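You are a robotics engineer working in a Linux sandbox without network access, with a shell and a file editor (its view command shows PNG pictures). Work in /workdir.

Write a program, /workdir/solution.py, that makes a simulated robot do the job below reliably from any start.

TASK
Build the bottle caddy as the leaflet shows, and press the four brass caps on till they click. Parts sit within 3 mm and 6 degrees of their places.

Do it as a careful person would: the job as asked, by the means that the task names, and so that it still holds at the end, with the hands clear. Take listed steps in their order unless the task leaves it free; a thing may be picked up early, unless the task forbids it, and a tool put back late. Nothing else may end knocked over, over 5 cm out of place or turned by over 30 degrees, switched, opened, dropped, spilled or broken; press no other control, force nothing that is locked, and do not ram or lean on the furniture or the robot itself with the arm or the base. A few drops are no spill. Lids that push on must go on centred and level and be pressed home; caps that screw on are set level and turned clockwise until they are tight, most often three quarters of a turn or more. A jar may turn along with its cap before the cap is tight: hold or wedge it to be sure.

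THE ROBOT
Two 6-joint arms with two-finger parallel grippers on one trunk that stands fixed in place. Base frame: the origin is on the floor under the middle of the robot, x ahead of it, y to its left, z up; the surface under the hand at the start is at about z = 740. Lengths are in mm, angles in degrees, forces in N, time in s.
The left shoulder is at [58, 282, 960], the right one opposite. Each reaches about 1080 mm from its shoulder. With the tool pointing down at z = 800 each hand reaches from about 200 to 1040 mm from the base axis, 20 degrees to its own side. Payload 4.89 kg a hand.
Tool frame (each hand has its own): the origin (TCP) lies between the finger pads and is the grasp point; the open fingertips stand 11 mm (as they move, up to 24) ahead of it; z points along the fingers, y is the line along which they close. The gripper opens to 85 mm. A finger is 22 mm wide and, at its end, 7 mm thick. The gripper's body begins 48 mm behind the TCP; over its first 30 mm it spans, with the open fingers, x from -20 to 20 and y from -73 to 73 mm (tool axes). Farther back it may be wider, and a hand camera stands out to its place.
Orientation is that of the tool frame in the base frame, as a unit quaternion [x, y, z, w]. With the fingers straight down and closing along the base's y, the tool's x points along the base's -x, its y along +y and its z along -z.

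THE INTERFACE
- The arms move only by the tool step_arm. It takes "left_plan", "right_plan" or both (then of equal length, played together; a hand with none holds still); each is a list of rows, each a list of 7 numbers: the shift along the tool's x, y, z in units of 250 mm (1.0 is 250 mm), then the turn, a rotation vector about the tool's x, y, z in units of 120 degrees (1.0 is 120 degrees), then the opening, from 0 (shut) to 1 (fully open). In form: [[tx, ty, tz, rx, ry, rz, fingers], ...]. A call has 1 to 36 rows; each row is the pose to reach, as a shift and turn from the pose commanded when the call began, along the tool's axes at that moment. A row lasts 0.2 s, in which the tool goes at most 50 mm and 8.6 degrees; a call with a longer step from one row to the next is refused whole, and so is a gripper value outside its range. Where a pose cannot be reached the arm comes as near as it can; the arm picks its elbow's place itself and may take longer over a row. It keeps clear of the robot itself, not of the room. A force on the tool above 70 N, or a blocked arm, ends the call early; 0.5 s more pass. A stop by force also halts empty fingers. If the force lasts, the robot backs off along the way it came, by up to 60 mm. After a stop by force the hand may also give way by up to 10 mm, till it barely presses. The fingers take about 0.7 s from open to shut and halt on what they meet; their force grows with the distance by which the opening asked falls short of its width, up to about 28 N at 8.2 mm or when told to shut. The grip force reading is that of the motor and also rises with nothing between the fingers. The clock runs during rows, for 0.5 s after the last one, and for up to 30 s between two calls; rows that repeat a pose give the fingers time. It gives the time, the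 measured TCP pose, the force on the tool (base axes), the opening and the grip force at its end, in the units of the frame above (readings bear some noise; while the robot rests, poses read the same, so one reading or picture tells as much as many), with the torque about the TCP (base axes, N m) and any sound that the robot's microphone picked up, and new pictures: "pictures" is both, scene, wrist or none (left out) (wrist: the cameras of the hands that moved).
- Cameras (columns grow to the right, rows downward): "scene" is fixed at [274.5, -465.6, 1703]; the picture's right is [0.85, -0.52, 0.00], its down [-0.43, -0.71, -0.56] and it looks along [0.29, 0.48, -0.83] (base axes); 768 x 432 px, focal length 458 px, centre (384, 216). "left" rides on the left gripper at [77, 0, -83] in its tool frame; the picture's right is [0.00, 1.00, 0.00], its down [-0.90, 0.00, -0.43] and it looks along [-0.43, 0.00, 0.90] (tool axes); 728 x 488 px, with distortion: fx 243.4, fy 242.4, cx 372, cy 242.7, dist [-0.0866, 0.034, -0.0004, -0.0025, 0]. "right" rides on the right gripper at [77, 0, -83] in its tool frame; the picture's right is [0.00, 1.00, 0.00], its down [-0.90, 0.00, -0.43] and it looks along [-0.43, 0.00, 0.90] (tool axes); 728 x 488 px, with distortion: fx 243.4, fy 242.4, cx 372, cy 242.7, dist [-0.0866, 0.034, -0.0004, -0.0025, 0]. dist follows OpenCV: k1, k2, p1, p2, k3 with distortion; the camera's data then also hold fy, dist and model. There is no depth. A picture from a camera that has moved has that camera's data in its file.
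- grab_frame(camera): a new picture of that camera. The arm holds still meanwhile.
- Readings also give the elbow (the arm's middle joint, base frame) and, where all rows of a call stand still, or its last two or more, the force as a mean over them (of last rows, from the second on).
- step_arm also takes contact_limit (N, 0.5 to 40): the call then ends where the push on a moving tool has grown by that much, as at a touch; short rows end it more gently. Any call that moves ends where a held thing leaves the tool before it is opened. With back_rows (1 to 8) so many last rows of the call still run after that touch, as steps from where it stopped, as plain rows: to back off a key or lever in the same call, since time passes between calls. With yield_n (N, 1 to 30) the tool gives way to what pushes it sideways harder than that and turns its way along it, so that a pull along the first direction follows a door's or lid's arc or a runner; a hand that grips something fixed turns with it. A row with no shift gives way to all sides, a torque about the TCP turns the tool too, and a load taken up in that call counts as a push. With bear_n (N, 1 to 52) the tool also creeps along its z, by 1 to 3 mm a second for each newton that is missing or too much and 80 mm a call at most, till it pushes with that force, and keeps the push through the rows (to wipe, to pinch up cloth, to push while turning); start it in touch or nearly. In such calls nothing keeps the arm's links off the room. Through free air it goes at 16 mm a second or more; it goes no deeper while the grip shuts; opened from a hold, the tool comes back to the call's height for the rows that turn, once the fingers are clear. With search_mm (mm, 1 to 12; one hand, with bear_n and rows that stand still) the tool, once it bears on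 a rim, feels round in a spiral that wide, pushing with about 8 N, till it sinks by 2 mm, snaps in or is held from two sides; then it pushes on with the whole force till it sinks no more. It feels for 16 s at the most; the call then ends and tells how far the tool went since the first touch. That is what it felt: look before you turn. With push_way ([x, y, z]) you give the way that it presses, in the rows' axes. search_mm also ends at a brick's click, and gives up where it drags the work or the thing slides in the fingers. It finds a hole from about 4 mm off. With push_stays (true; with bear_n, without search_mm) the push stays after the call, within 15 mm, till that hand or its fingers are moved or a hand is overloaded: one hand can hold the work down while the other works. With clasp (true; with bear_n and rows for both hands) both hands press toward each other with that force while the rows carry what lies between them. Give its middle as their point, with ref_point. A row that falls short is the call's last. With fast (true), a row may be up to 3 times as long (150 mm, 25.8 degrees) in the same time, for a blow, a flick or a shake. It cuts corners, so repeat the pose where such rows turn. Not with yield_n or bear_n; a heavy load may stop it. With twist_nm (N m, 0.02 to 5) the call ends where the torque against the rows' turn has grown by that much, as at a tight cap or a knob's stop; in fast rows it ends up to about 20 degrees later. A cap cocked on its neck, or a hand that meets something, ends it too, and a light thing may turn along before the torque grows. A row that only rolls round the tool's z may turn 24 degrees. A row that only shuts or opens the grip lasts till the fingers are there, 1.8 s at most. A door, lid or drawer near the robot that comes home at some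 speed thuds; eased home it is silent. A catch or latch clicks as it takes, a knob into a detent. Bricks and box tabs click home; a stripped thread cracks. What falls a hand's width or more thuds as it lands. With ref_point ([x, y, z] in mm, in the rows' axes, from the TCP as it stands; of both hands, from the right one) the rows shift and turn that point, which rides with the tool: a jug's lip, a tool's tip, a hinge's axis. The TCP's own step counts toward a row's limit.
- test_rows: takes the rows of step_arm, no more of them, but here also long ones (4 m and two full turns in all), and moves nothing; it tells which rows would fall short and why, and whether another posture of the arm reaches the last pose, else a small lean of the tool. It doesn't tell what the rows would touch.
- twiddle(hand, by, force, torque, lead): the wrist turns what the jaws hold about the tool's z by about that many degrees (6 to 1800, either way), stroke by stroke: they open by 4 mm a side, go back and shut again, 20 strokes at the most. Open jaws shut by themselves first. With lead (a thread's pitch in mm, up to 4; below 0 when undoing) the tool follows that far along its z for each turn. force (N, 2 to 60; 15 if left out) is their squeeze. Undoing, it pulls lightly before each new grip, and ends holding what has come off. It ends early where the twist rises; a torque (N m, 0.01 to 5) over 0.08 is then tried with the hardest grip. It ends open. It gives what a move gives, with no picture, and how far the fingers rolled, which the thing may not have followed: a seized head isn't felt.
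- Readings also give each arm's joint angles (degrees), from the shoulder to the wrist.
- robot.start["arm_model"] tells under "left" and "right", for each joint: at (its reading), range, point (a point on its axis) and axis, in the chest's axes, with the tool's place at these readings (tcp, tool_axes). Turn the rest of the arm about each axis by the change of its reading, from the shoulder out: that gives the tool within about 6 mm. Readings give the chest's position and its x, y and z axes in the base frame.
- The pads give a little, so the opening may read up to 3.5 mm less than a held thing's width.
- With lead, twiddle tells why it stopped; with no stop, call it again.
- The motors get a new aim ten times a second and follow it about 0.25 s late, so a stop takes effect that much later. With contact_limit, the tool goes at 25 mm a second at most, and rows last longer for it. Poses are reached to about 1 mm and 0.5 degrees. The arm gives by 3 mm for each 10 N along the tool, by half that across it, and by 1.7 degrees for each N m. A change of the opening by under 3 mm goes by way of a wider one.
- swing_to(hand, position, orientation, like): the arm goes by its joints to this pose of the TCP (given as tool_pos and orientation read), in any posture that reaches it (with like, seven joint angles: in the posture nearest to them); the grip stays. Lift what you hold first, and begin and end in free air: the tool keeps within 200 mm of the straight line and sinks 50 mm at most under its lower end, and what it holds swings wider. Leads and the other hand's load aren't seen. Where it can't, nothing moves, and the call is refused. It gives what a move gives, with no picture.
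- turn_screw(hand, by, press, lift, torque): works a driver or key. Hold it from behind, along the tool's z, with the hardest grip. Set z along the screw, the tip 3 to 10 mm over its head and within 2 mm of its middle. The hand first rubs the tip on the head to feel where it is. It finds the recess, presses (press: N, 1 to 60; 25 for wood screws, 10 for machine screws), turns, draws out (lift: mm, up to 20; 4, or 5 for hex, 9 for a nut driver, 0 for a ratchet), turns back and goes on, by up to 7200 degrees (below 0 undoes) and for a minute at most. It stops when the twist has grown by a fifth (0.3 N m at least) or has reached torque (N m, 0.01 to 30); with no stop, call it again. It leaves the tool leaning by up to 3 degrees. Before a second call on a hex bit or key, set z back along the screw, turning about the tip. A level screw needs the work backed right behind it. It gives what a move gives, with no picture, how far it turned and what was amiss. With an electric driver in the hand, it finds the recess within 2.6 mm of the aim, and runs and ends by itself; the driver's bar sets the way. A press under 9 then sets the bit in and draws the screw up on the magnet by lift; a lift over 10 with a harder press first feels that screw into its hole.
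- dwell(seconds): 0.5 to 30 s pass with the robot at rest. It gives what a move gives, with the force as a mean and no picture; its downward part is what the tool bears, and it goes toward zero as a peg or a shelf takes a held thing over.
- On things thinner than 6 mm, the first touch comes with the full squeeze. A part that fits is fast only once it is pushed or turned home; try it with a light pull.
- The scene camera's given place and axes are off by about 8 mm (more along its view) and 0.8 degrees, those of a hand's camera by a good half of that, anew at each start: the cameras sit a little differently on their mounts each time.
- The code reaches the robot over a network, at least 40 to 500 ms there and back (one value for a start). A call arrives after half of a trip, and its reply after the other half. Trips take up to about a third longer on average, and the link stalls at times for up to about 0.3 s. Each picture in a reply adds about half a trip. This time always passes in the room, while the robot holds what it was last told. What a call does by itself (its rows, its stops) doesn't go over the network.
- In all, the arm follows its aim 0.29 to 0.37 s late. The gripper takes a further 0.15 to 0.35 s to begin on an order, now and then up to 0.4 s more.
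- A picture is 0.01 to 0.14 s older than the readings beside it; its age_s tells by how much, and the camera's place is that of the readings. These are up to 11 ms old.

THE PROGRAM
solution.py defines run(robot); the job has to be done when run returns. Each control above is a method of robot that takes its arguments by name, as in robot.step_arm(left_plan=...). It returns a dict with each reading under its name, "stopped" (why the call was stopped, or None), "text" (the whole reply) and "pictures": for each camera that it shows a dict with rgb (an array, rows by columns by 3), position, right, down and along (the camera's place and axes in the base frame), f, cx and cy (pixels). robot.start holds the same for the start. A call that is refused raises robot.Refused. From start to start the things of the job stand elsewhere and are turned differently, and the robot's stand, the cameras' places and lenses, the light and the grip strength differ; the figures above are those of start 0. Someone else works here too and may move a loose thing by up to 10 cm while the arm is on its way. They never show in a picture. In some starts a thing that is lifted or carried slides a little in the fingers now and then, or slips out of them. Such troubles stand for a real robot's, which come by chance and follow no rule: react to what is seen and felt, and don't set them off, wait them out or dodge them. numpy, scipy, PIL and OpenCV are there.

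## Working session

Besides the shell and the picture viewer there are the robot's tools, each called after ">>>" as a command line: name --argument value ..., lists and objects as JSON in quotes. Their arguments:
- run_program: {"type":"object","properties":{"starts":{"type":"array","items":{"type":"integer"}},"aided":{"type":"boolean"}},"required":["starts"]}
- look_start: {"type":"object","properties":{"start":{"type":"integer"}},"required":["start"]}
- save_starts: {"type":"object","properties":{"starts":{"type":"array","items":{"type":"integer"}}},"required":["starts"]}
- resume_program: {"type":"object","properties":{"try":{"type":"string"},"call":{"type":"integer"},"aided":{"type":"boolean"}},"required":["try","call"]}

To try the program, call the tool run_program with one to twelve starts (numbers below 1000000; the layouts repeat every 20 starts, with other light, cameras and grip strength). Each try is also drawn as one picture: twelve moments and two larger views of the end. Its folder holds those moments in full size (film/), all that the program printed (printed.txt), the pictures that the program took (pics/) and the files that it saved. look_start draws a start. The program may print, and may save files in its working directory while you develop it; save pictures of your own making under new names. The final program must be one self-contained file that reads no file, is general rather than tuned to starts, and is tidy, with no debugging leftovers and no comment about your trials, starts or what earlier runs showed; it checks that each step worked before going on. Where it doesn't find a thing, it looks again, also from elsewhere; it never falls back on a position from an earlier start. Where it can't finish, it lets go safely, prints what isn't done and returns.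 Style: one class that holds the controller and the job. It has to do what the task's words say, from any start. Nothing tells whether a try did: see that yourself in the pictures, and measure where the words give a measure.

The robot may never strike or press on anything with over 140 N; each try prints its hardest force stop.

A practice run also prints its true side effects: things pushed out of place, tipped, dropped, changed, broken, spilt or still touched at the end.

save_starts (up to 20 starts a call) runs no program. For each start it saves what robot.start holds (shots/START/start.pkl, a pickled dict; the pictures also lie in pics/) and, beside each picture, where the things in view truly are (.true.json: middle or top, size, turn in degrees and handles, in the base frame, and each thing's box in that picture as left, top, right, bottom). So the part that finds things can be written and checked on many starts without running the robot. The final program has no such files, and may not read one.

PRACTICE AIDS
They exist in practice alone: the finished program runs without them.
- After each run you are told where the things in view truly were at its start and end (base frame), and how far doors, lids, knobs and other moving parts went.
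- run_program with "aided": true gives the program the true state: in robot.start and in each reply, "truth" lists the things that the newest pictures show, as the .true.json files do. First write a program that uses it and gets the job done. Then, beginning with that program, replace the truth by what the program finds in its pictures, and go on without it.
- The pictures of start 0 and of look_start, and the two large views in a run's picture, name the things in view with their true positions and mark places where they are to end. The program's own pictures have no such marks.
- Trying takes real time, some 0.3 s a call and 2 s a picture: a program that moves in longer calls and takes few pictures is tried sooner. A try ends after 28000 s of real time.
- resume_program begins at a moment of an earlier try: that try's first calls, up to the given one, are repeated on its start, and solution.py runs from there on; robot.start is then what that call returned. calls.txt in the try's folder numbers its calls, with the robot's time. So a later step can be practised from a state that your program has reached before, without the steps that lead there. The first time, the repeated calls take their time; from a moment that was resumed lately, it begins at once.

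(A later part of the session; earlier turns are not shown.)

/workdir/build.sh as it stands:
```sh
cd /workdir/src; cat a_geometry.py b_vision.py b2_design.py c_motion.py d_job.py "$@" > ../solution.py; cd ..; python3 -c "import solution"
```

```bash
cd /workdir && cat src/dev_log.py; cat scratch/notes.sh scratch/log.sh; cat scratch/off.py; cat scratch/resume.py; cat scratch/mockall.sh; ls scratch
```

```text
import pickle as _pickle, time as _time, traceback as _tb
def _K(t): return {'corner post':'post','slotted divider':'divider','handle board':'handle','caddy base':'base','post cap':'cap'}.get(t['name'],t['name'])
def _P(t): return pose((*t['centre'][:2],t['foot_top_z'][0]+(13 if 'post' in t['name'] else 20 if 'base' in t['name'] else 0)),t['yaw'])
def _f(a,n=1): return '['+' '.join('%.*f'%(n,x) for x in np.ravel(a))+']'
class Dev(CaddyBuilder):
    def __init__(self, robot):
        self.metas=[]; self.tag=''; self.truth=None; self.goal=None; self.states={}; self.notes=[]
        np.set_printoptions(precision=2,suppress=True,linewidth=200)
        super().__init__(robot)
    def note(self,*a):
        print('!!',self.reply['time'],self.tag,*a)
    def look(self,hand):
        r=self.robot.grab_frame(camera=hand); self.truth=r.get('truth')
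        if r.get('heard'): self.note('heard in look',r['heard'])
        return self.view_of(hand,r['pictures'][hand])
    def view_of(self,hand,picture):
        v=super().view_of(hand,picture)
        m={k:x for k,x in vars(v).items() if k!='rgb'}; m['tag']=self.tag; m['time']=self.reply['time']; m['width']=self.width[hand]; m['truth']=self.truth
        m['things']=[(t.kind,t.pose,t.grip,t.seat) for t in self.things]; m['holders']=[(t.holder and t.holder.number,t.lost) for t in self.things]
        v.index=len(self.metas); self.metas.append(m)
        print('  view',v.index,hand)
        self.check_truth(hand)
        return v
    def read(self,reply):
        if reply.get('heard') and reply['heard']!='snap': self.note('heard',reply['heard'],reply['time'])
        if reply['stopped'] and 'as much as was asked' not in reply['stopped']: self.note('stopped',reply['stopped'],_f(reply['left_tool_pos']),_f(reply['right_tool_pos']),reply['left_gripper_width'],reply['right_gripper_width'])
        super().read(reply)
    def play(self,hand,poses,opening=None,**o):
        r=super().play(hand,poses,opening,**o)
        extra={k:v for k,v in self.reply.items() if not k.startswith(('left','right','chest','stopped')) and k not in('text','pictures','truth','time','stopped','arm_model')}
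        rel=''
        if self.goal is not None and self.load[hand]: rel='rel '+_f(offset(self.goal,self.load[hand].pose),1)
        print('   ',hand[0],self.reply['time'],len(poses),_f(self.tool[hand][:3,3]),'yaw %.1f'%yaw_of(self.tool[hand]@DOWN),'d',_f(self.tool[hand][:3,3]-poses[-1][:3,3]),'F',_f(self.force[hand]),'T',_f(self.torque[hand],2),'w',self.width[hand],rel,('CONTACT' if r and 'as much as was asked' in r else r) or '',extra or '',o.get('contact_limit',''))
        if r=='the pose was not reached': self.note('not reached',_f(self.tool[hand][:3,3]-poses[-1][:3,3]),_f(self.force[hand]))
        return r
    def route(self,hand,target):
        t=_time.time();r=super().route(hand,target)
        if r is None or _time.time()-t>3: print('  route',hand,_f(target[:3,3]),r and len(r),'%.1fs'%(_time.time()-t))
        return r
    def sightings(self,thing,views,area):
        r=super().sightings(thing,views,area)
        print('  sightings',thing.kind,[_f((*m[:2,3],yaw_of(m)),0) for m in r]); return r
    def survey(self,shift=(0,0)):
        if self.metas: self.note('survey',shift)
        return super().survey(shift)
    def measure(self,thing,views,spread,point=(0,0,0),**k):
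        b=thing.pose;r=super().measure(thing,views,spread,point,**k); f=self.last_fit
        print('  measure',thing.kind,thing.number,'d',_f(offset(b@pose(point),f.pose@pose(point))),'n %d sup %.2f'%(f.count,f.support),_f(f.parts,2),'' if r else 'UNSEEN',
              'vs seat '+_f(offset(self.base.pose@thing.seat@pose(point),f.pose@pose(point))) if thing.seat is not None else '')
        return r
    def measure_grip(self,views,part,tool,widen):
        f=super().measure_grip(views,part,tool,widen)
        print('  grip d',_f(offset(np.eye(4),inverse(tool)@f.pose@inverse(part.grip))),'n %d sup %.2f'%(f.count,f.support),_f(f.parts,2))
        return f
    def update_grip(self,hand,*a):
        b=self.load[hand].grip; super().update_grip(hand,*a)
        if self.load[hand].grip is not b: self.note('slid',_f(offset(np.eye(4),self.load[hand].grip@inverse(b))[[0,2,4]]))
        self.check_truth(hand,'after update')
    def check_truth(self,hand,tag=''):
        L=self.load[hand]
        if L and self.truth:
            c=placed(L.pose,(L.form.skin.min(0)+L.form.skin.max(0))/2)
            T=sorted((t for t in self.truth if _K(t)==L.kind),key=lambda t:length(c-t['centre']))
            if T and length(c-T[0]['centre'])<35: print('     truth of load in tool axes',_f(self.tool[hand][:3,:3].T@(T[0]['centre']-c)),'tilt',T[0].get('tilt'),'own tilt %.1f'%tilt_of(L.pose),tag)
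    def post_watcher(self,hand,goal):
        r=super().post_watcher(hand,goal)
        if not r: self.note('no watcher')
        return r
    def record_drop(self,part):
        self.tag='drop'; self.note('DROPPED',part.kind,'last at',_f(part.pose[:3,3]))
        self.read(self.robot.dwell(seconds=2)); x,y,_=part.pose[:3,3]
        for h in HANDS: self.move(h,self.within_reach(h,raised(self.aim[h],60)))
        for h in HANDS:
            self.look_down(h,[(x+30,y-120),(x+180,y),(x+30,y+120)]); self.take_turn(h)
            for az in (70,130):
                if self.travel(h,self.within_reach(h,looking_at(np.array([x,y,770.]),SIDE[h]*az,220,300))): self.look(h)
            for t in self.truth or ():
                if _K(t)==part.kind: self.note('truth',t['centre'],t['yaw'],t['tilt'],t['foot_top_z'])
    def insert(self,hand,goal,*a,**k):
        self.goal=goal; print('  INSERT',self.load[hand].kind); t=self.reply['time']
        try: super().insert(hand,goal,*a,**k)
        finally: self.goal=None
        print('  INSERTED %.0f'%(self.reply['time']-t))
    def slide_in(self,hand,goal,*a):
        super().slide_in(hand,goal,*a)
        if self.height_over(hand,goal)>3 and not self.clicked: self.note('stuck at %.1f'%self.height_over(hand,goal))
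    def relay(self,part,seat=None):
        self.note('relay',part.kind,'early' if seat is None else ''); return super().relay(part,seat)
    def calibrate_camera(self,hand):
        self.tag='cal'; r=super().calibrate_camera(hand)
        print('mount',hand,_f(offset(MOUNT,self.mount[hand]),2),'base',_f(self.base.pose[:3,3],2),yaw_of(self.base.pose)); return r
    def take_stock(self):
        self.tag='survey'; super().take_stock()
        for t in self.things: print('  thing',t.number,t.kind,_f((*t.pose[:3,3],yaw_of(t.pose))))
    def install(self,kind,seat):
        self.tag=kind; print('== INSTALL',kind,_f(seat[:3,3],0),'t',self.reply['time'])
        self.states[self.reply['time']]=_pickle.dumps(dict(shoulder=self.shoulder,table=self.table,mount=self.mount,aim=self.aim,opening=self.opening,twists=self.twists,
            load={h:p and p.number for h,p in self.load.items()},
            things=[{**{k:v for k,v in vars(t).items() if k!='form'},'holder':t.holder and t.holder.number} for t in self.things]))
        try: return super().install(kind,seat)
        except RuntimeError as e:
            self.note('TROUBLE',e)
            if 'slipped' in str(e):
                self.record_drop([t for t in self.things if t.lost][0]); raise KeyError('drop')
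            raise
    def save(self):
        _pickle.dump(self.metas,open('metas.pkl','wb')); _pickle.dump(self.states,open('states.pkl','wb'))
        print('='*3200)
    def restore(self,blob):
        st=_pickle.loads(blob)
        for k in ('mount','aim','opening','twists','table','shoulder'): setattr(self,k,st[k])
        for t,d in zip(self.things,st['things']):
            vars(t).update(d); t.form=SHAPES[t.kind]; t.holder=None if d['holder'] is None else self.things[d['holder']]
        self.load={h:None if n is None else self.things[n] for h,n in st['load'].items()}
        self.take_stock=lambda:None
        inst=self.install
        self.install=lambda kind,seat: any(t.kind==kind and t.seat is not None and length(t.seat[:3,3]-seat[:3,3])<2 for t in self.things) or inst(kind,seat)

def run(robot):
    if 'STATE' in globals():
        import base64,zlib
        robot.start=dict(robot.start); robot.start.update(robot.dwell(seconds=0.5)); robot.start.setdefault('arm_model',{h:{'point':[[60,s*420,0]]} for h,s in (('left',1),('right',-1))})
    c=Dev(robot)
    if 'STATE' in globals(): c.restore(zlib.decompress(base64.b64decode(STATE)))
    try: c.build(); c.finish()
    except KeyError as e: print('!! end',e,'' if 'drop' in str(e) else _tb.format_exc())
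    except Exception: print('!!',_tb.format_exc())
    finally: c.save()
# usage: notes.sh run-number
for d in /workdir/runs/$1_start*; do echo "--- $(basename $d): $(grep -v '^====' $d/printed.txt | tail -1 | cut -c1-70)"; grep '^!!' $d/printed.txt | cut -c4-${2:-200} | grep -v 'relay long side'; done
# usage: log.sh run from-pattern count
sed -e "s/stopped in row \([0-9]*\) ([a-z]* hand): the force on the tool changed.*/CONTACT \1/" -e 's/^ *//' -e 's/ err \[[^]]*\]//' -e 's/ yaw [-0-9.]*//' /workdir/runs/$1/printed.txt | grep -v '^====' 
import sys,glob,pickle,json,re,importlib
sys.path.insert(0,'/workdir')
import numpy as np,cv2
from PIL import Image,ImageDraw
from types import SimpleNamespace
np.set_printoptions(precision=2,suppress=True,linewidth=200)
def views(run):
    run='/workdir/runs/'+run
    M=pickle.load(open(run+'/metas.pkl','rb'))
    files={h:sorted(glob.glob(f'{run}/pics/*_{h}.png'),key=lambda f:int(f.split('/')[-1].split('_')[0])) for h in('left','right')}
    out=[]
    class V(SimpleNamespace):
        def __getattr__(s,k):
            if k=='rgb': s.rgb=np.array(Image.open(s.file).convert('RGB')); return s.rgb
            raise AttributeError(k)
    k={'left':0,'right':0}
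    cnt={h:sum(m['hand']==h for m in M) for h in k}
    for h in k: k[h]=len(files[h])-cnt[h]
    for i,m in enumerate(M):
        v=V(**m);v.index=i;v.file=files[m['hand']][k[m['hand']]];k[m['hand']]+=1;out.append(v)
    return out
def truth(start):
    T=json.load(open(f'/workdir/shots/{start%20}/pics/000_scene.true.json'))['things']; return T
def overlay(S,view,items,others=(),scale=1,crop=None):
    im=Image.fromarray(view.rgb)
    crop=crop or (0,0,728,488)
    im=im.crop(crop);im=im.resize((int(im.width*scale),int(im.height*scale)),Image.BICUBIC);d=ImageDraw.Draw(im)
    for k,(form,T) in enumerate(items):
        e=S.visible_edges(view,form,T,others)
        for u,v in (e.pixels-crop[:2]+0.5)*scale: d.rectangle([u-.5,v-.5,u+.4,v+.4],fill=[(0,255,0),(255,0,255),(0,255,255),(255,0,0)][k%4])
    return im
def montage(ims,cols,path='/workdir/scratch/a.png'):
    ims=[Image.fromarray(i) if isinstance(i,np.ndarray) else i for i in ims]
    w=max(i.width for i in ims);h=max(i.height for i in ims)
    M=Image.new('RGB',(w*cols,h*((len(ims)+cols-1)//cols)))
    for k,i in enumerate(ims): M.paste(i,((k%cols)*w,(k//cols)*h))
    M.save(path)
import sys,pickle,base64,zlib
run,t=sys.argv[1],float(sys.argv[2])
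st=pickle.load(open(f'/workdir/runs/{run}/states.pkl','rb')); k=max(x for x in st if x<=t+0.05)
open('/workdir/solution.py','a').write('\nSTATE=%r\n'%base64.b64encode(zlib.compress(st[k])))
L=[l.split() for l in open(f'/workdir/runs/{run}/calls.txt') if l.split()[0].isdigit()]
print(k,[l for l in L if abs(float(l[1])-k)<1.2])
cd /workdir/scratch
(python3 mock.py 0 1 2 3 4 5 6 7 8 9 2>&1 | grep -v -i 'warn\|nanmedian' > m1.txt &  python3 mock.py 10 11 12 13 14 15 16 17 18 19 2>&1 | grep -v -i 'warn\|nanmedian' > m2.txt; wait); cat m1.txt m2.txt | cut -c1-${1:-330}
a.png
b.png
c.png
cam.py
exp1.py
fit0.py
fit1.py
fit2.py
leaf.png
lib0.py
log.sh
m1.txt
m2.txt
m_scene_0.png
m_scene_1.png
m_scene_2.png
m_scene_3.png
meas.py
mock.py
mock0.txt
mock1.txt
mock10.txt
mock11.txt
mock12.txt
mock13.txt
mock14.txt
mock15.txt
mock16.txt
mock17.txt
mock18.txt
mock19.txt
mock2.txt
mock3.txt
mock4.txt
mock5.txt
mock6.txt
mock7.txt
mock8.txt
mock9.txt
mockall.sh
mont.py
notes.sh
off.py
resume.py
src_v1
src_v2
stats.py
t1.py
t10.py
t11.py
t12.py
t13.py
t14.py
t15.py
t2.py
t3.py
t4.py
t5.py
t6.py
t7.py
t8.py
t9.py
```

```bash
cd /workdir && sh build.sh dev_log.py && mkdir -p scratch/src_v3 && cp src/*.py scratch/src_v3/
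```

```text
(no output)
```

>>> run_program --starts '[41,43,45,46,47,48,50,51,52,54,56,57]' --aided true

```text
start 41: the program ran to its end; ended at 1328 s after 703 calls; force stops 0; side effects: none; picture: runs/010_start41/film.png
truly, at the start (base frame, mm): caddy base middle [644.0, -31.0, 750.0], turned -4.0 degrees; corner post middle [520.0, -200.0, 811.0], turned 90.0 degrees; corner post middle [580.0, -200.0, 811.0], turned 90.0 degrees; corner post middle [640.0, -200.0, 811.0], turned 90.0 degrees; corner post middle [700.0, -200.0, 811.0], turned 90.0 degrees; slotted divider middle [610.0, 195.0, 789.0], turned 0.0 degrees; short side middle [610.0, 269.0, 794.0], turned 0.0 degrees; long side middle [610.0, 343.0, 794.0], turned 0.0 degrees; slotted divider middle [610.0, 232.0, 789.0], turned 0.0 degrees; short side middle [610.0, 306.0, 794.0], turned 0.0 degrees; long side middle [610.0, 380.0, 794.0], turned 0.0 degrees; handle board middle [610.0, 417.0, 850.0], turned 0.0 degrees; long rail middle [577.0, -387.0, 748.0], turned 2.0 degrees; short rail middle [612.0, -257.0, 748.0], turned -1.0 degrees; long rail middle [710.0, -458.0, 748.0], turned -1.0 degrees; short rail middle [645.0, -321.0, 748.0], turned -170.0 degrees
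truly, at the end (base frame, mm): caddy base middle [644.0, -31.0, 750.0], turned -4.0 degrees; corner post middle [522.0, -103.0, 812.0], turned -4.0 degrees; corner post middle [755.0, -119.0, 812.0], turned 86.0 degrees; corner post middle [533.0, 57.0, 811.0], turned -95.0 degrees; slotted divider middle [682.0, -34.0, 792.0], turned -94.0 degrees; short side middle [761.0, -40.0, 804.0], turned -94.0 degrees; long side middle [650.0, 49.0, 804.0], turned -4.0 degrees; slotted divider middle [606.0, -29.0, 792.0], turned -94.0 degrees; short side middle [527.0, -23.0, 804.0], turned -94.0 degrees; long side middle [638.0, -111.0, 804.0], turned -4.0 degrees; handle board middle [644.0, -31.0, 860.0], turned -4.0 degrees; long rail middle [638.0, -111.0, 858.0], turned -4.0 degrees; short rail middle [527.0, -22.0, 858.0], turned 86.0 degrees; long rail middle [650.0, 49.0, 858.0], turned -4.0 degrees; short rail middle [761.0, -40.0, 858.0], turned -94.0 degrees; post cap middle [522.0, -103.0, 876.0], turned -31.0 degrees
===========================================================================================================================================================================================================================================================================================================================================================================================================================================================================================================================================================================================================================================================================================================================================================================================================================================================================================================================================================================================================================================================================================================================================================================================================================================================================================================================================================================================================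========================================================================================================================================================================================================================================================================================================================================================================================================================================================================================================================================================================================================================================================================================================================================================================================================================================================================================================================================================================================================================================================================================================================================================================================

start 43: the program ran to its end; ended at 613 s after 297 calls; force stops 0; side effects: none; picture: runs/010_start43/film.png
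truly, at the start (base frame, mm): caddy base middle [608.0, 12.0, 750.0], turned -136.0 degrees; corner post middle [470.0, -200.0, 811.0], turned 90.0 degrees; corner post middle [530.0, -200.0, 811.0], turned 90.0 degrees; corner post middle [590.0, -200.0, 811.0], turned 90.0 degrees; corner post middle [650.0, -200.0, 811.0], turned 90.0 degrees; slotted divider middle [560.0, 195.0, 789.0], turned 0.0 degrees; short side middle [560.0, 269.0, 794.0], turned 0.0 degrees; long side middle [560.0, 343.0, 794.0], turned 0.0 degrees; slotted divider middle [560.0, 232.0, 789.0], turned 0.0 degrees; short side middle [560.0, 306.0, 794.0], turned 0.0 degrees; long side middle [560.0, 380.0, 794.0], turned 0.0 degrees; handle board middle [560.0, 417.0, 850.0], turned 0.0 degrees; long rail middle [583.0, -387.0, 748.0], turned 2.0 degrees; short rail middle [619.0, -257.0, 748.0], turned -180.0 degrees; long rail middle [583.0, -474.0, 748.0], turned -167.0 degrees; short rail middle [633.0, -317.0, 748.0], turned -9.0 degrees
truly, at the end (base frame, mm): caddy base middle [608.0, 11.0, 750.0], turned -136.0 degrees; corner post middle [468.0, -12.0, 811.0], turned -46.0 degrees; corner post middle [579.0, -128.0, 811.0], turned 43.0 degrees; corner post middle [747.0, 34.0, 811.0], turned 134.0 degrees; corner post middle [637.0, 149.0, 811.0], turned -136.0 degrees; slotted divider middle [635.0, 37.0, 792.0], turned -46.0 degrees; short side middle [560.0, 269.0, 794.0], turned 0.0 degrees; long side middle [663.0, -47.0, 804.0], turned 44.0 degrees; slotted divider middle [580.0, -15.0, 792.0], turned -46.0 degrees; short side middle [560.0, 306.0, 794.0], turned 0.0 degrees; long side middle [560.0, 380.0, 794.0], turned 0.0 degrees; handle board middle [560.0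, 417.0, 850.0], turned 0.0 degrees; long rail middle [583.0, -387.0, 748.0], turned 2.0 degrees; short rail middle [619.0, -257.0, 748.0], turned -180.0 degrees; long rail middle [583.0, -474.0, 748.0], turned -167.0 degrees; short rail middle [633.0, -317.0, 748.0], turned -9.0 degrees
===============================================================================================================================================================================================================================================================================================================================================================================================================================================================================================================================================================================================================================================================================================================================================================================================================================================================================================================================================================================================================================================================================================================================================================================================================================================================================================================================================================================================================================================================================================================================================================================================================================================================================================================================================================================================================================================================================================================================================================================================================================================================================================================================================================================================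====================================================================================================================================================================================================================================================================================================================================================================================================

start 45: the program ran to its end; ended at 625 s after 349 calls; force stops 0; side effects: none; picture: runs/010_start45/film.png
truly, at the start (base frame, mm): caddy base middle [602.0, 48.0, 750.0], turned -74.0 degrees; corner post middle [420.0, -150.0, 811.0], turned 90.0 degrees; corner post middle [480.0, -150.0, 811.0], turned 90.0 degrees; corner post middle [540.0, -150.0, 811.0], turned 90.0 degrees; corner post middle [600.0, -150.0, 811.0], turned 90.0 degrees; slotted divider middle [510.0, 245.0, 789.0], turned 0.0 degrees; short side middle [510.0, 319.0, 794.0], turned 0.0 degrees; long side middle [510.0, 393.0, 794.0], turned 0.0 degrees; slotted divider middle [510.0, 282.0, 789.0], turned 0.0 degrees; short side middle [510.0, 356.0, 794.0], turned 0.0 degrees; long side middle [510.0, 430.0, 794.0], turned 0.0 degrees; handle board middle [510.0, 467.0, 850.0], turned 0.0 degrees; long rail middle [596.0, -317.0, 748.0], turned -179.0 degrees; short rail middle [448.0, -474.0, 748.0], turned 27.0 degrees; long rail middle [534.0, -381.0, 748.0], turned 0.0 degrees; short rail middle [431.0, -235.0, 748.0], turned -7.0 degrees
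truly, at the end (base frame, mm): caddy base middle [595.0, 73.0, 750.0], turned -75.0 degrees; corner post middle [486.0, 165.0, 811.0], turned -74.0 degrees; corner post middle [548.0, -60.0, 811.0], turned 15.0 degrees; corner post middle [703.0, -18.0, 811.0], turned 105.0 degrees; corner post middle [641.0, 207.0, 811.0], turned -164.0 degrees; slotted divider middle [584.0, 110.0, 792.0], turned 15.0 degrees; short side middle [510.0, 319.0, 794.0], turned 0.0 degrees; long side middle [672.0, 95.0, 804.0], turned -75.0 degrees; slotted divider middle [605.0, 37.0, 792.0], turned 15.0 degrees; short side middle [510.0, 356.0, 794.0], turned 0.0 degrees; long side middle [510.0, 430.0, 794.0], turned 0.0 degrees; handle board middle [510.0, 467.0, 850.0], turned 0.0 degrees; long rail middle [596.0, -317.0, 748.0], turned -179.0 degrees; short rail middle [448.0, -474.0, 748.0], turned 27.0 degrees; long rail middle [534.0, -381.0, 748.0], turned 0.0 degrees; short rail middle [431.0, -235.0, 748.0], turned -7.0 degrees
=============================================================================================================================================================================================================================================================================================================================================================================================================================================================================================================================================================================================================================================================================================================================================================================================================================================================================================================================================================================================================================================================================================================================================================================================================================================================================================================================================================================================================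======================================================================================================================================================================================================================================================================================================================================================================================================================================================================================================================================================================================================================================================================================================================================================================================================================================================================================================================================================================================================================================================================================================================================================================================

start 46: the program ran to its end; ended at 819 s after 454 calls; force stops 0; side effects: none; picture: runs/010_start46/film.png
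truly, at the start (base frame, mm): caddy base middle [486.0, -22.0, 750.0], turned 25.0 degrees; corner post middle [420.0, -200.0, 811.0], turned 90.0 degrees; corner post middle [480.0, -200.0, 811.0], turned 90.0 degrees; corner post middle [540.0, -200.0, 811.0], turned 90.0 degrees; corner post middle [600.0, -200.0, 811.0], turned 90.0 degrees; slotted divider middle [510.0, 195.0, 789.0], turned 0.0 degrees; short side middle [510.0, 269.0, 794.0], turned 0.0 degrees; long side middle [510.0, 343.0, 794.0], turned 0.0 degrees; slotted divider middle [510.0, 232.0, 789.0], turned 0.0 degrees; short side middle [510.0, 306.0, 794.0], turned 0.0 degrees; long side middle [510.0, 380.0, 794.0], turned 0.0 degrees; handle board middle [510.0, 417.0, 850.0], turned 0.0 degrees; long rail middle [500.0, -335.0, 748.0], turned -1.0 degrees; short rail middle [536.0, -506.0, 748.0], turned -6.0 degrees; long rail middle [578.0, -403.0, 748.0], turned -2.0 degrees; short rail middle [683.0, -213.0, 748.0], turned -93.0 degrees
truly, at the end (base frame, mm): caddy base middle [486.0, -23.0, 750.0], turned 25.0 degrees; corner post middle [414.0, -145.0, 811.0], turned 25.0 degrees; corner post middle [345.0, 0.0, 811.0], turned -65.0 degrees; corner post middle [626.0, -45.0, 811.0], turned 114.0 degrees; slotted divider middle [520.0, -7.0, 792.0], turned -65.0 degrees; short side middle [592.0, 28.0, 804.0], turned -65.0 degrees; long side middle [451.0, 50.0, 804.0], turned 25.0 degrees; slotted divider middle [452.0, -39.0, 792.0], turned -65.0 degrees; short side middle [379.0, -72.0, 804.0], turned -65.0 degrees; long side middle [520.0, -95.0, 804.0], turned 25.0 degrees; handle board middle [486.0, -23.0, 860.0], turned 25.0 degrees; long rail middle [500.0,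 -335.0, 748.0], turned -1.0 degrees; short rail middle [536.0, -506.0, 748.0], turned -6.0 degrees; long rail middle [580.0, -404.0, 748.0], turned -2.0 degrees; short rail middle [683.0, -213.0, 748.0], turned -93.0 degrees; post cap middle [398.0, -251.0, 749.0], turned 118.0 degrees
================================================================================================================================================================================================================================================================================================================================================================================================================================================================================================================================================================================================================================================================================================================================================================================================================================================================================================================================================================================================================================================================================================================================================================================================================================================================================================================================================================================================================================================================================================================================================================================================================================================================================================================================================================================================================================================================================================================================================================================================================================================================================================================================================================================================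===================================================================================================================================================================================================================================================================================================================================================================================================

start 47: the program ran to its end; ended at 1207 s after 697 calls; force stops 0; side effects: none; picture: runs/010_start47/film.png
truly, at the start (base frame, mm): caddy base middle [604.0, 6.0, 750.0], turned -79.0 degrees; corner post middle [520.0, -200.0, 811.0], turned 90.0 degrees; corner post middle [580.0, -200.0, 811.0], turned 90.0 degrees; corner post middle [640.0, -200.0, 811.0], turned 90.0 degrees; corner post middle [700.0, -200.0, 811.0], turned 90.0 degrees; slotted divider middle [610.0, 195.0, 789.0], turned 0.0 degrees; short side middle [610.0, 269.0, 794.0], turned 0.0 degrees; long side middle [610.0, 343.0, 794.0], turned 0.0 degrees; slotted divider middle [610.0, 232.0, 789.0], turned 0.0 degrees; short side middle [610.0, 306.0, 794.0], turned 0.0 degrees; long side middle [610.0, 380.0, 794.0], turned 0.0 degrees; handle board middle [610.0, 417.0, 850.0], turned 0.0 degrees; long rail middle [619.0, -402.0, 748.0], turned 2.0 degrees; short rail middle [630.0, -256.0, 748.0], turned 1.0 degrees; long rail middle [573.0, -478.0, 748.0], turned 9.0 degrees; short rail middle [719.0, -317.0, 748.0], turned 174.0 degrees
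truly, at the end (base frame, mm): caddy base middle [604.0, 6.0, 750.0], turned -79.0 degrees; corner post middle [546.0, -123.0, 811.0], turned 11.0 degrees; corner post middle [661.0, 136.0, 811.0], turned -169.0 degrees; corner post middle [704.0, -94.0, 811.0], turned 101.0 degrees; corner post middle [504.0, 106.0, 811.0], turned -79.0 degrees; slotted divider middle [597.0, 43.0, 792.0], turned 11.0 degrees; short side middle [582.0, 121.0, 804.0], turned 10.0 degrees; long side middle [683.0, 20.0, 804.0], turned -79.0 degrees; slotted divider middle [611.0, -32.0, 792.0], turned 11.0 degrees; short side middle [627.0, -109.0, 804.0], turned 10.0 degrees; long side middle [525.0, -9.0, 804.0], turned -79.0 degrees; handle board middle [604.0, 5.0, 860.0], turned -79.0 degrees; long rail middle [683.0, 20.0, 858.0], turned 101.0 degrees; short rail middle [626.0, -109.0, 858.0], turned 11.0 degrees; long rail middle [525.0, -9.0, 858.0], turned 101.0 degrees; short rail middle [582.0, 121.0, 858.0], turned -169.0 degrees
===========================================================================================================================================================================================================================================================================================================================================================================================================================================================================================================================================================================================================================================================================================================================================================================================================================================================================================================================================================================================================================================================================================================================================================================================================================================================================================================================================================================================================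========================================================================================================================================================================================================================================================================================================================================================================================================================================================================================================================================================================================================================================================================================================================================================================================================================================================================================================================================================================================================================================================================================================================================================================================

start 48: the program ran to its end; ended at 1183 s after 659 calls; force stops 0; side effects: none; picture: runs/010_start48/film.png
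truly, at the start (base frame, mm): caddy base middle [626.0, 104.0, 750.0], turned -12.0 degrees; corner post middle [570.0, -150.0, 811.0], turned 90.0 degrees; corner post middle [630.0, -150.0, 811.0], turned 90.0 degrees; corner post middle [690.0, -150.0, 811.0], turned 90.0 degrees; corner post middle [750.0, -150.0, 811.0], turned 90.0 degrees; slotted divider middle [660.0, 245.0, 789.0], turned 0.0 degrees; short side middle [660.0, 319.0, 794.0], turned 0.0 degrees; long side middle [660.0, 393.0, 794.0], turned 0.0 degrees; slotted divider middle [660.0, 282.0, 789.0], turned 0.0 degrees; short side middle [660.0, 356.0, 794.0], turned 0.0 degrees; long side middle [660.0, 430.0, 794.0], turned 0.0 degrees; handle board middle [660.0, 467.0, 850.0], turned 0.0 degrees; long rail middle [703.0, -220.0, 748.0], turned -179.0 degrees; short rail middle [848.0, -42.0, 748.0], turned 76.0 degrees; long rail middle [644.0, -377.0, 748.0], turned 0.0 degrees; short rail middle [752.0, -287.0, 748.0], turned 11.0 degrees
truly, at the end (base frame, mm): caddy base middle [627.0, 105.0, 750.0], turned -12.0 degrees; corner post middle [758.0, 159.0, 811.0], turned 167.0 degrees; corner post middle [725.0, 2.0, 812.0], turned 78.0 degrees; corner post middle [529.0, 208.0, 811.0], turned -102.0 degrees; corner post middle [496.0, 51.0, 812.0], turned -12.0 degrees; slotted divider middle [664.0, 96.0, 792.0], turned -102.0 degrees; short side middle [741.0, 80.0, 804.0], turned -102.0 degrees; long side middle [643.0, 184.0, 804.0], turned -12.0 degrees; slotted divider middle [589.0, 112.0, 792.0], turned -102.0 degrees; short side middle [512.0, 130.0, 804.0], turned -102.0 degrees; long side middle [610.0, 26.0, 804.0], turned -12.0 degrees; handle board middle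 [626.0, 104.0, 860.0], turned -12.0 degrees; long rail middle [643.0, 184.0, 858.0], turned 168.0 degrees; short rail middle [512.0, 129.0, 858.0], turned 78.0 degrees; long rail middle [610.0, 26.0, 858.0], turned -12.0 degrees; short rail middle [741.0, 80.0, 858.0], turned 78.0 degrees
=============================================================================================================================================================================================================================================================================================================================================================================================================================================================================================================================================================================================================================================================================================================================================================================================================================================================================================================================================================================================================================================================================================================================================================================================================================================================================================================================================================================================================================================================================================================================================================================================================================================================================================================================================================================================================================================================================================================================================================================================================================================================================================================================================================================================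======================================================================================================================================================================================================================================================================================================================================================================================================

start 50: the program ran to its end; ended at 239 s after 90 calls; force stops 0; side effects: none; picture: runs/010_start50/film.png
truly, at the start (base frame, mm): caddy base middle [653.0, 89.0, 750.0], turned 86.0 degrees; corner post middle [470.0, -100.0, 811.0], turned 90.0 degrees; corner post middle [530.0, -100.0, 811.0], turned 90.0 degrees; corner post middle [590.0, -100.0, 811.0], turned 90.0 degrees; corner post middle [650.0, -100.0, 811.0], turned 90.0 degrees; slotted divider middle [560.0, 295.0, 789.0], turned 0.0 degrees; short side middle [560.0, 369.0, 794.0], turned 0.0 degrees; long side middle [560.0, 443.0, 794.0], turned 0.0 degrees; slotted divider middle [560.0, 332.0, 789.0], turned 0.0 degrees; short side middle [560.0, 406.0, 794.0], turned 0.0 degrees; long side middle [560.0, 480.0, 794.0], turned 0.0 degrees; handle board middle [560.0, 517.0, 850.0], turned 0.0 degrees; long rail middle [607.0, -278.0, 748.0], turned -3.0 degrees; short rail middle [645.0, -160.0, 748.0], turned 11.0 degrees; long rail middle [625.0, -401.0, 748.0], turned -179.0 degrees; short rail middle [418.0, -76.0, 748.0], turned 91.0 degrees
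truly, at the end (base frame, mm): caddy base middle [653.0, 89.0, 750.0], turned 86.0 degrees; corner post middle [470.0, -100.0, 811.0], turned 90.0 degrees; corner post middle [530.0, -100.0, 811.0], turned 90.0 degrees; corner post middle [590.0, -100.0, 811.0], turned 90.0 degrees; corner post middle [650.0, -100.0, 811.0], turned 90.0 degrees; slotted divider middle [558.0, 295.0, 789.0], turned 0.0 degrees; short side middle [560.0, 369.0, 794.0], turned 0.0 degrees; long side middle [560.0, 443.0, 794.0], turned 0.0 degrees; slotted divider middle [560.0, 332.0, 789.0], turned 0.0 degrees; short side middle [560.0, 406.0, 794.0], turned 0.0 degrees; long side middle [560.0, 480.0, 794.0], turned 0.0 degrees; handle board middle [560.0, 517.0, 850.0], turned 0.0 degrees; long rail middle [607.0, -278.0, 748.0], turned -3.0 degrees; short rail middle [645.0, -160.0, 748.0], turned 11.0 degrees; long rail middle [625.0, -401.0, 748.0], turned -179.0 degrees; short rail middle [418.0, -76.0, 748.0], turned 91.0 degrees
================================================================================================================================================================================================================================================================================================================================================================================================================================================================================================================================================================================================================================================================================================================================================================================================================================================================================================================================================================================================================================================================================================================================================================================================================================================================================================================================================================================================================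===================================================================================================================================================================================================================================================================================================================================================================================================================================================================================================================================================================================================================================================================================================================================================================================================================================================================================================================================================================================================================================================================================================================================================================================

start 51: the program ran to its end; ended at 829 s after 433 calls; force stops 0; side effects: none; picture: runs/010_start51/film.png
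truly, at the start (base frame, mm): caddy base middle [643.0, 41.0, 750.0], turned 7.0 degrees; corner post middle [520.0, -200.0, 811.0], turned 90.0 degrees; corner post middle [580.0, -200.0, 811.0], turned 90.0 degrees; corner post middle [640.0, -200.0, 811.0], turned 90.0 degrees; corner post middle [700.0, -200.0, 811.0], turned 90.0 degrees; slotted divider middle [610.0, 195.0, 789.0], turned 0.0 degrees; short side middle [610.0, 269.0, 794.0], turned 0.0 degrees; long side middle [610.0, 343.0, 794.0], turned 0.0 degrees; slotted divider middle [610.0, 232.0, 789.0], turned 0.0 degrees; short side middle [610.0, 306.0, 794.0], turned 0.0 degrees; long side middle [610.0, 380.0, 794.0], turned 0.0 degrees; handle board middle [610.0, 417.0, 850.0], turned 0.0 degrees; long rail middle [634.0, -382.0, 748.0], turned -2.0 degrees; short rail middle [606.0, -277.0, 748.0], turned 17.0 degrees; long rail middle [740.0, -495.0, 748.0], turned 11.0 degrees; short rail middle [784.0, -192.0, 748.0], turned 88.0 degrees
truly, at the end (base frame, mm): caddy base middle [643.0, 41.0, 750.0], turned 7.0 degrees; corner post middle [536.0, -54.0, 811.0], turned 7.0 degrees; corner post middle [749.0, 135.0, 811.0], turned -173.0 degrees; corner post middle [516.0, 105.0, 811.0], turned -84.0 degrees; slotted divider middle [684.0, 45.0, 791.0], turned -83.0 degrees; short side middle [759.0, 56.0, 804.0], turned -83.0 degrees; long side middle [633.0, 121.0, 804.0], turned 7.0 degrees; slotted divider middle [605.0, 35.0, 792.0], turned -83.0 degrees; short side middle [526.0, 26.0, 804.0], turned -83.0 degrees; long side middle [652.0, -40.0, 804.0], turned 7.0 degrees; handle board middle [611.0, 417.0, 850.0], turned 0.0 degrees; long rail middle [634.0, -382.0,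 748.0], turned -2.0 degrees; short rail middle [606.0, -277.0, 748.0], turned 17.0 degrees; post cap middle [451.0, -525.0, 749.0], turned -165.0 degrees; post cap middle [464.0, -369.0, 749.0], turned 162.0 degrees; post cap middle [438.0, -413.0, 749.0], turned 116.0 degrees
=========================================================================================================================================================================================================================================================================================================================================================================================================================================================================================================================================================================================================================================================================================================================================================================================================================================================================================================================================================================================================================================================================================================================================================================================================================================================================================================================================================================================================================================================================================================================================================================================================================================================================================================================================================================================================================================================================================================================================================================================================================================================================================================================================================================================================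==========================================================================================================================================================================================================================================================================================================================================================================================

start 52: the program ran to its end; ended at 1692 s after 775 calls; force stops 0; side effects: none; picture: runs/010_start52/film.png
truly, at the start (base frame, mm): caddy base middle [560.0, 208.0, 750.0], turned -4.0 degrees; corner post middle [520.0, -50.0, 811.0], turned 90.0 degrees; corner post middle [580.0, -50.0, 811.0], turned 90.0 degrees; corner post middle [640.0, -50.0, 811.0], turned 90.0 degrees; corner post middle [700.0, -50.0, 811.0], turned 90.0 degrees; slotted divider middle [610.0, 345.0, 789.0], turned 0.0 degrees; short side middle [610.0, 419.0, 794.0], turned 0.0 degrees; long side middle [610.0, 493.0, 794.0], turned 0.0 degrees; slotted divider middle [610.0, 382.0, 789.0], turned 0.0 degrees; short side middle [610.0, 456.0, 794.0], turned 0.0 degrees; long side middle [610.0, 530.0, 794.0], turned 0.0 degrees; handle board middle [610.0, 567.0, 850.0], turned 0.0 degrees; long rail middle [606.0, -219.0, 748.0], turned 0.0 degrees; short rail middle [752.0, 12.0, 748.0], turned 82.0 degrees; long rail middle [602.0, -278.0, 748.0], turned -3.0 degrees; short rail middle [672.0, -396.0, 748.0], turned 161.0 degrees
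truly, at the end (base frame, mm): caddy base middle [560.0, 208.0, 750.0], turned -4.0 degrees; corner post middle [671.0, 120.0, 812.0], turned 85.0 degrees; corner post middle [683.0, 280.0, 811.0], turned 176.0 degrees; corner post middle [449.0, 297.0, 811.0], turned -94.0 degrees; corner post middle [437.0, 136.0, 812.0], turned -4.0 degrees; slotted divider middle [598.0, 206.0, 792.0], turned -94.0 degrees; short side middle [677.0, 201.0, 804.0], turned -94.0 degrees; long side middle [565.0, 289.0, 804.0], turned -4.0 degrees; slotted divider middle [523.0, 212.0, 792.0], turned -94.0 degrees; short side middle [443.0, 218.0, 804.0], turned -94.0 degrees; long side middle [554.0, 128.0, 804.0], turned -4.0 degrees; handle board middle [560.0, 209.0, 860.0], turned -5.0 degrees; long rail middle [566.0, 289.0, 858.0], turned -4.0 degrees; short rail middle [443.0, 217.0, 858.0], turned -94.0 degrees; long rail middle [554.0, 128.0, 858.0], turned -4.0 degrees; short rail middle [677.0, 200.0, 858.0], turned -94.0 degrees
=========================================================================================================================================================================================================================================================================================================================================================================================================================================================================================================================================================================================================================================================================================================================================================================================================================================================================================================================================================================================================================================================================================================================================================================================================================================================================================================================================================================================================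==========================================================================================================================================================================================================================================================================================================================================================================================================================================================================================================================================================================================================================================================================================================================================================================================================================================================================================================================================================================================================================================================================================================================================================================================

start 54: the program ran to its end; ended at 536 s after 298 calls; force stops 0; side effects: none; picture: runs/010_start54/film.png
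truly, at the start (base frame, mm): caddy base middle [560.0, 53.0, 750.0], turned 176.0 degrees; corner post middle [470.0, -200.0, 811.0], turned 90.0 degrees; corner post middle [530.0, -200.0, 811.0], turned 90.0 degrees; corner post middle [590.0, -200.0, 811.0], turned 90.0 degrees; corner post middle [650.0, -200.0, 811.0], turned 90.0 degrees; slotted divider middle [560.0, 195.0, 789.0], turned 0.0 degrees; short side middle [560.0, 269.0, 794.0], turned 0.0 degrees; long side middle [560.0, 343.0, 794.0], turned 0.0 degrees; slotted divider middle [560.0, 232.0, 789.0], turned 0.0 degrees; short side middle [560.0, 306.0, 794.0], turned 0.0 degrees; long side middle [560.0, 380.0, 794.0], turned 0.0 degrees; handle board middle [560.0, 417.0, 850.0], turned 0.0 degrees; long rail middle [588.0, -381.0, 748.0], turned -1.0 degrees; short rail middle [405.0, -399.0, 748.0], turned 82.0 degrees; long rail middle [713.0, -468.0, 748.0], turned -14.0 degrees; short rail middle [601.0, -317.0, 748.0], turned -14.0 degrees
truly, at the end (base frame, mm): caddy base middle [560.0, 53.0, 750.0], turned 176.0 degrees; corner post middle [438.0, -19.0, 811.0], turned -4.0 degrees; corner post middle [449.0, 141.0, 811.0], turned -92.0 degrees; corner post middle [682.0, 126.0, 811.0], turned 176.0 degrees; corner post middle [672.0, -34.0, 811.0], turned 86.0 degrees; slotted divider middle [595.0, 51.0, 792.0], turned -94.0 degrees; short side middle [560.0, 269.0, 794.0], turned 0.0 degrees; long side middle [566.0, 134.0, 804.0], turned -4.0 degrees; slotted divider middle [522.0, 56.0, 792.0], turned -94.0 degrees; short side middle [560.0, 306.0, 794.0], turned 0.0 degrees; long side middle [560.0, 380.0, 794.0], turned 0.0 degrees; handle board middle [560.0,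 417.0, 850.0], turned 0.0 degrees; long rail middle [588.0, -381.0, 748.0], turned -1.0 degrees; short rail middle [405.0, -399.0, 748.0], turned 82.0 degrees; long rail middle [713.0, -468.0, 748.0], turned -14.0 degrees; short rail middle [601.0, -317.0, 748.0], turned -14.0 degrees
=================================================================================================================================================================================================================================================================================================================================================================================================================================================================================================================================================================================================================================================================================================================================================================================================================================================================================================================================================================================================================================================================================================================================================================================================================================================================================================================================================================================================================================================================================================================================================================================================================================================================================================================================================================================================================================================================================================================================================================================================================================================================================================================================================================================================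==================================================================================================================================================================================================================================================================================================================================================================================================

start 56: the program ran to its end; ended at 1997 s after 1054 calls; force stops 0; side effects: bc end2 is still touched; picture: runs/010_start56/film.png
truly, at the start (base frame, mm): caddy base middle [537.0, 5.0, 750.0], turned -89.0 degrees; corner post middle [520.0, -200.0, 811.0], turned 90.0 degrees; corner post middle [580.0, -200.0, 811.0], turned 90.0 degrees; corner post middle [640.0, -200.0, 811.0], turned 90.0 degrees; corner post middle [700.0, -200.0, 811.0], turned 90.0 degrees; slotted divider middle [610.0, 195.0, 789.0], turned 0.0 degrees; short side middle [610.0, 269.0, 794.0], turned 0.0 degrees; long side middle [610.0, 343.0, 794.0], turned 0.0 degrees; slotted divider middle [610.0, 232.0, 789.0], turned 0.0 degrees; short side middle [610.0, 306.0, 794.0], turned 0.0 degrees; long side middle [610.0, 380.0, 794.0], turned 0.0 degrees; handle board middle [610.0, 417.0, 850.0], turned 0.0 degrees; long rail middle [613.0, -380.0, 748.0], turned -4.0 degrees; short rail middle [599.0, -252.0, 748.0], turned 4.0 degrees; long rail middle [607.0, -445.0, 748.0], turned -8.0 degrees; short rail middle [581.0, -316.0, 748.0], turned -10.0 degrees
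truly, at the end (base frame, mm): caddy base middle [541.0, 6.0, 750.0], turned -91.0 degrees; corner post middle [462.0, 124.0, 811.0], turned -93.0 degrees; corner post middle [622.0, 122.0, 811.0], turned 177.0 degrees; corner post middle [619.0, -112.0, 811.0], turned 89.0 degrees; corner post middle [459.0, -110.0, 811.0], turned -1.0 degrees; slotted divider middle [541.0, 44.0, 792.0], turned -1.0 degrees; short side middle [610.0, 195.0, 794.0], turned 0.0 degrees; long side middle [621.0, 4.0, 804.0], turned -91.0 degrees; slotted divider middle [540.0, -32.0, 792.0], turned -1.0 degrees; short side middle [419.0, 520.0, 1013.0], turned 0.0 degrees; long side middle [460.0, 6.0, 804.0], turned -91.0 degrees; handle board middle [610.0, 417.0, 850.0], turned 0.0 degrees; long rail middle [613.0, -380.0, 748.0], turned -4.0 degrees; short rail middle [599.0, -252.0, 748.0], turned 4.0 degrees; long rail middle [607.0, -445.0, 748.0], turned -8.0 degrees; short rail middle [581.0, -316.0, 748.0], turned -10.0 degrees
===============================================================================================================================================================================================================================================================================================================================================================================================================================================================================================================================================================================================================================================================================================================================================================================================================================================================================================================================================================================================================================================================================================================================================================================================================================================================================================================================================================================================================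====================================================================================================================================================================================================================================================================================================================================================================================================================================================================================================================================================================================================================================================================================================================================================================================================================================================================================================================================================================================================================================================================================================================================================================================

start 57: the program ran to its end; ended at 1272 s after 625 calls; force stops 0; side effects: none; picture: runs/010_start57/film.png
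truly, at the start (base frame, mm): caddy base middle [618.0, 58.0, 750.0], turned 8.0 degrees; corner post middle [470.0, -150.0, 811.0], turned 90.0 degrees; corner post middle [530.0, -150.0, 811.0], turned 90.0 degrees; corner post middle [590.0, -150.0, 811.0], turned 90.0 degrees; corner post middle [650.0, -150.0, 811.0], turned 90.0 degrees; slotted divider middle [560.0, 245.0, 789.0], turned 0.0 degrees; short side middle [560.0, 319.0, 794.0], turned 0.0 degrees; long side middle [560.0, 393.0, 794.0], turned 0.0 degrees; slotted divider middle [560.0, 282.0, 789.0], turned 0.0 degrees; short side middle [560.0, 356.0, 794.0], turned 0.0 degrees; long side middle [560.0, 430.0, 794.0], turned 0.0 degrees; handle board middle [560.0, 467.0, 850.0], turned 0.0 degrees; long rail middle [581.0, -477.0, 748.0], turned -152.0 degrees; short rail middle [762.0, -267.0, 748.0], turned -151.0 degrees; long rail middle [621.0, -371.0, 748.0], turned -1.0 degrees; short rail middle [505.0, -258.0, 748.0], turned 2.0 degrees
truly, at the end (base frame, mm): caddy base middle [617.0, 59.0, 750.0], turned 8.0 degrees; corner post middle [512.0, -37.0, 811.0], turned 7.0 degrees; corner post middle [744.0, -5.0, 811.0], turned 98.0 degrees; corner post middle [723.0, 153.0, 811.0], turned -173.0 degrees; corner post middle [490.0, 122.0, 811.0], turned -82.0 degrees; slotted divider middle [654.0, 64.0, 792.0], turned -82.0 degrees; short side middle [733.0, 74.0, 804.0], turned -82.0 degrees; long side middle [607.0, 138.0, 804.0], turned 8.0 degrees; slotted divider middle [579.0, 54.0, 792.0], turned -83.0 degrees; short side middle [501.0, 43.0, 804.0], turned -83.0 degrees; long side middle [627.0, -21.0, 804.0], turned 8.0 degrees; handle board middle [616.0, 58.0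, 860.0], turned 7.0 degrees; long rail middle [627.0, -21.0, 858.0], turned -172.0 degrees; short rail middle [501.0, 43.0, 858.0], turned -83.0 degrees; long rail middle [607.0, 138.0, 858.0], turned 8.0 degrees; short rail middle [733.0, 74.0, 858.0], turned 98.0 degrees
=============================================================================================================================================================================================================================================================================================================================================================================================================================================================================================================================================================================================================================================================================================================================================================================================================================================================================================================================================================================================================================================================================================================================================================================================================================================================================================================================================================================================================================================================================================================================================================================================================================================================================================================================================================================================================================================================================================================================================================================================================================================================================================================================================================================================================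======================================================================================================================================================================================================================================================================================================================================================================================
```

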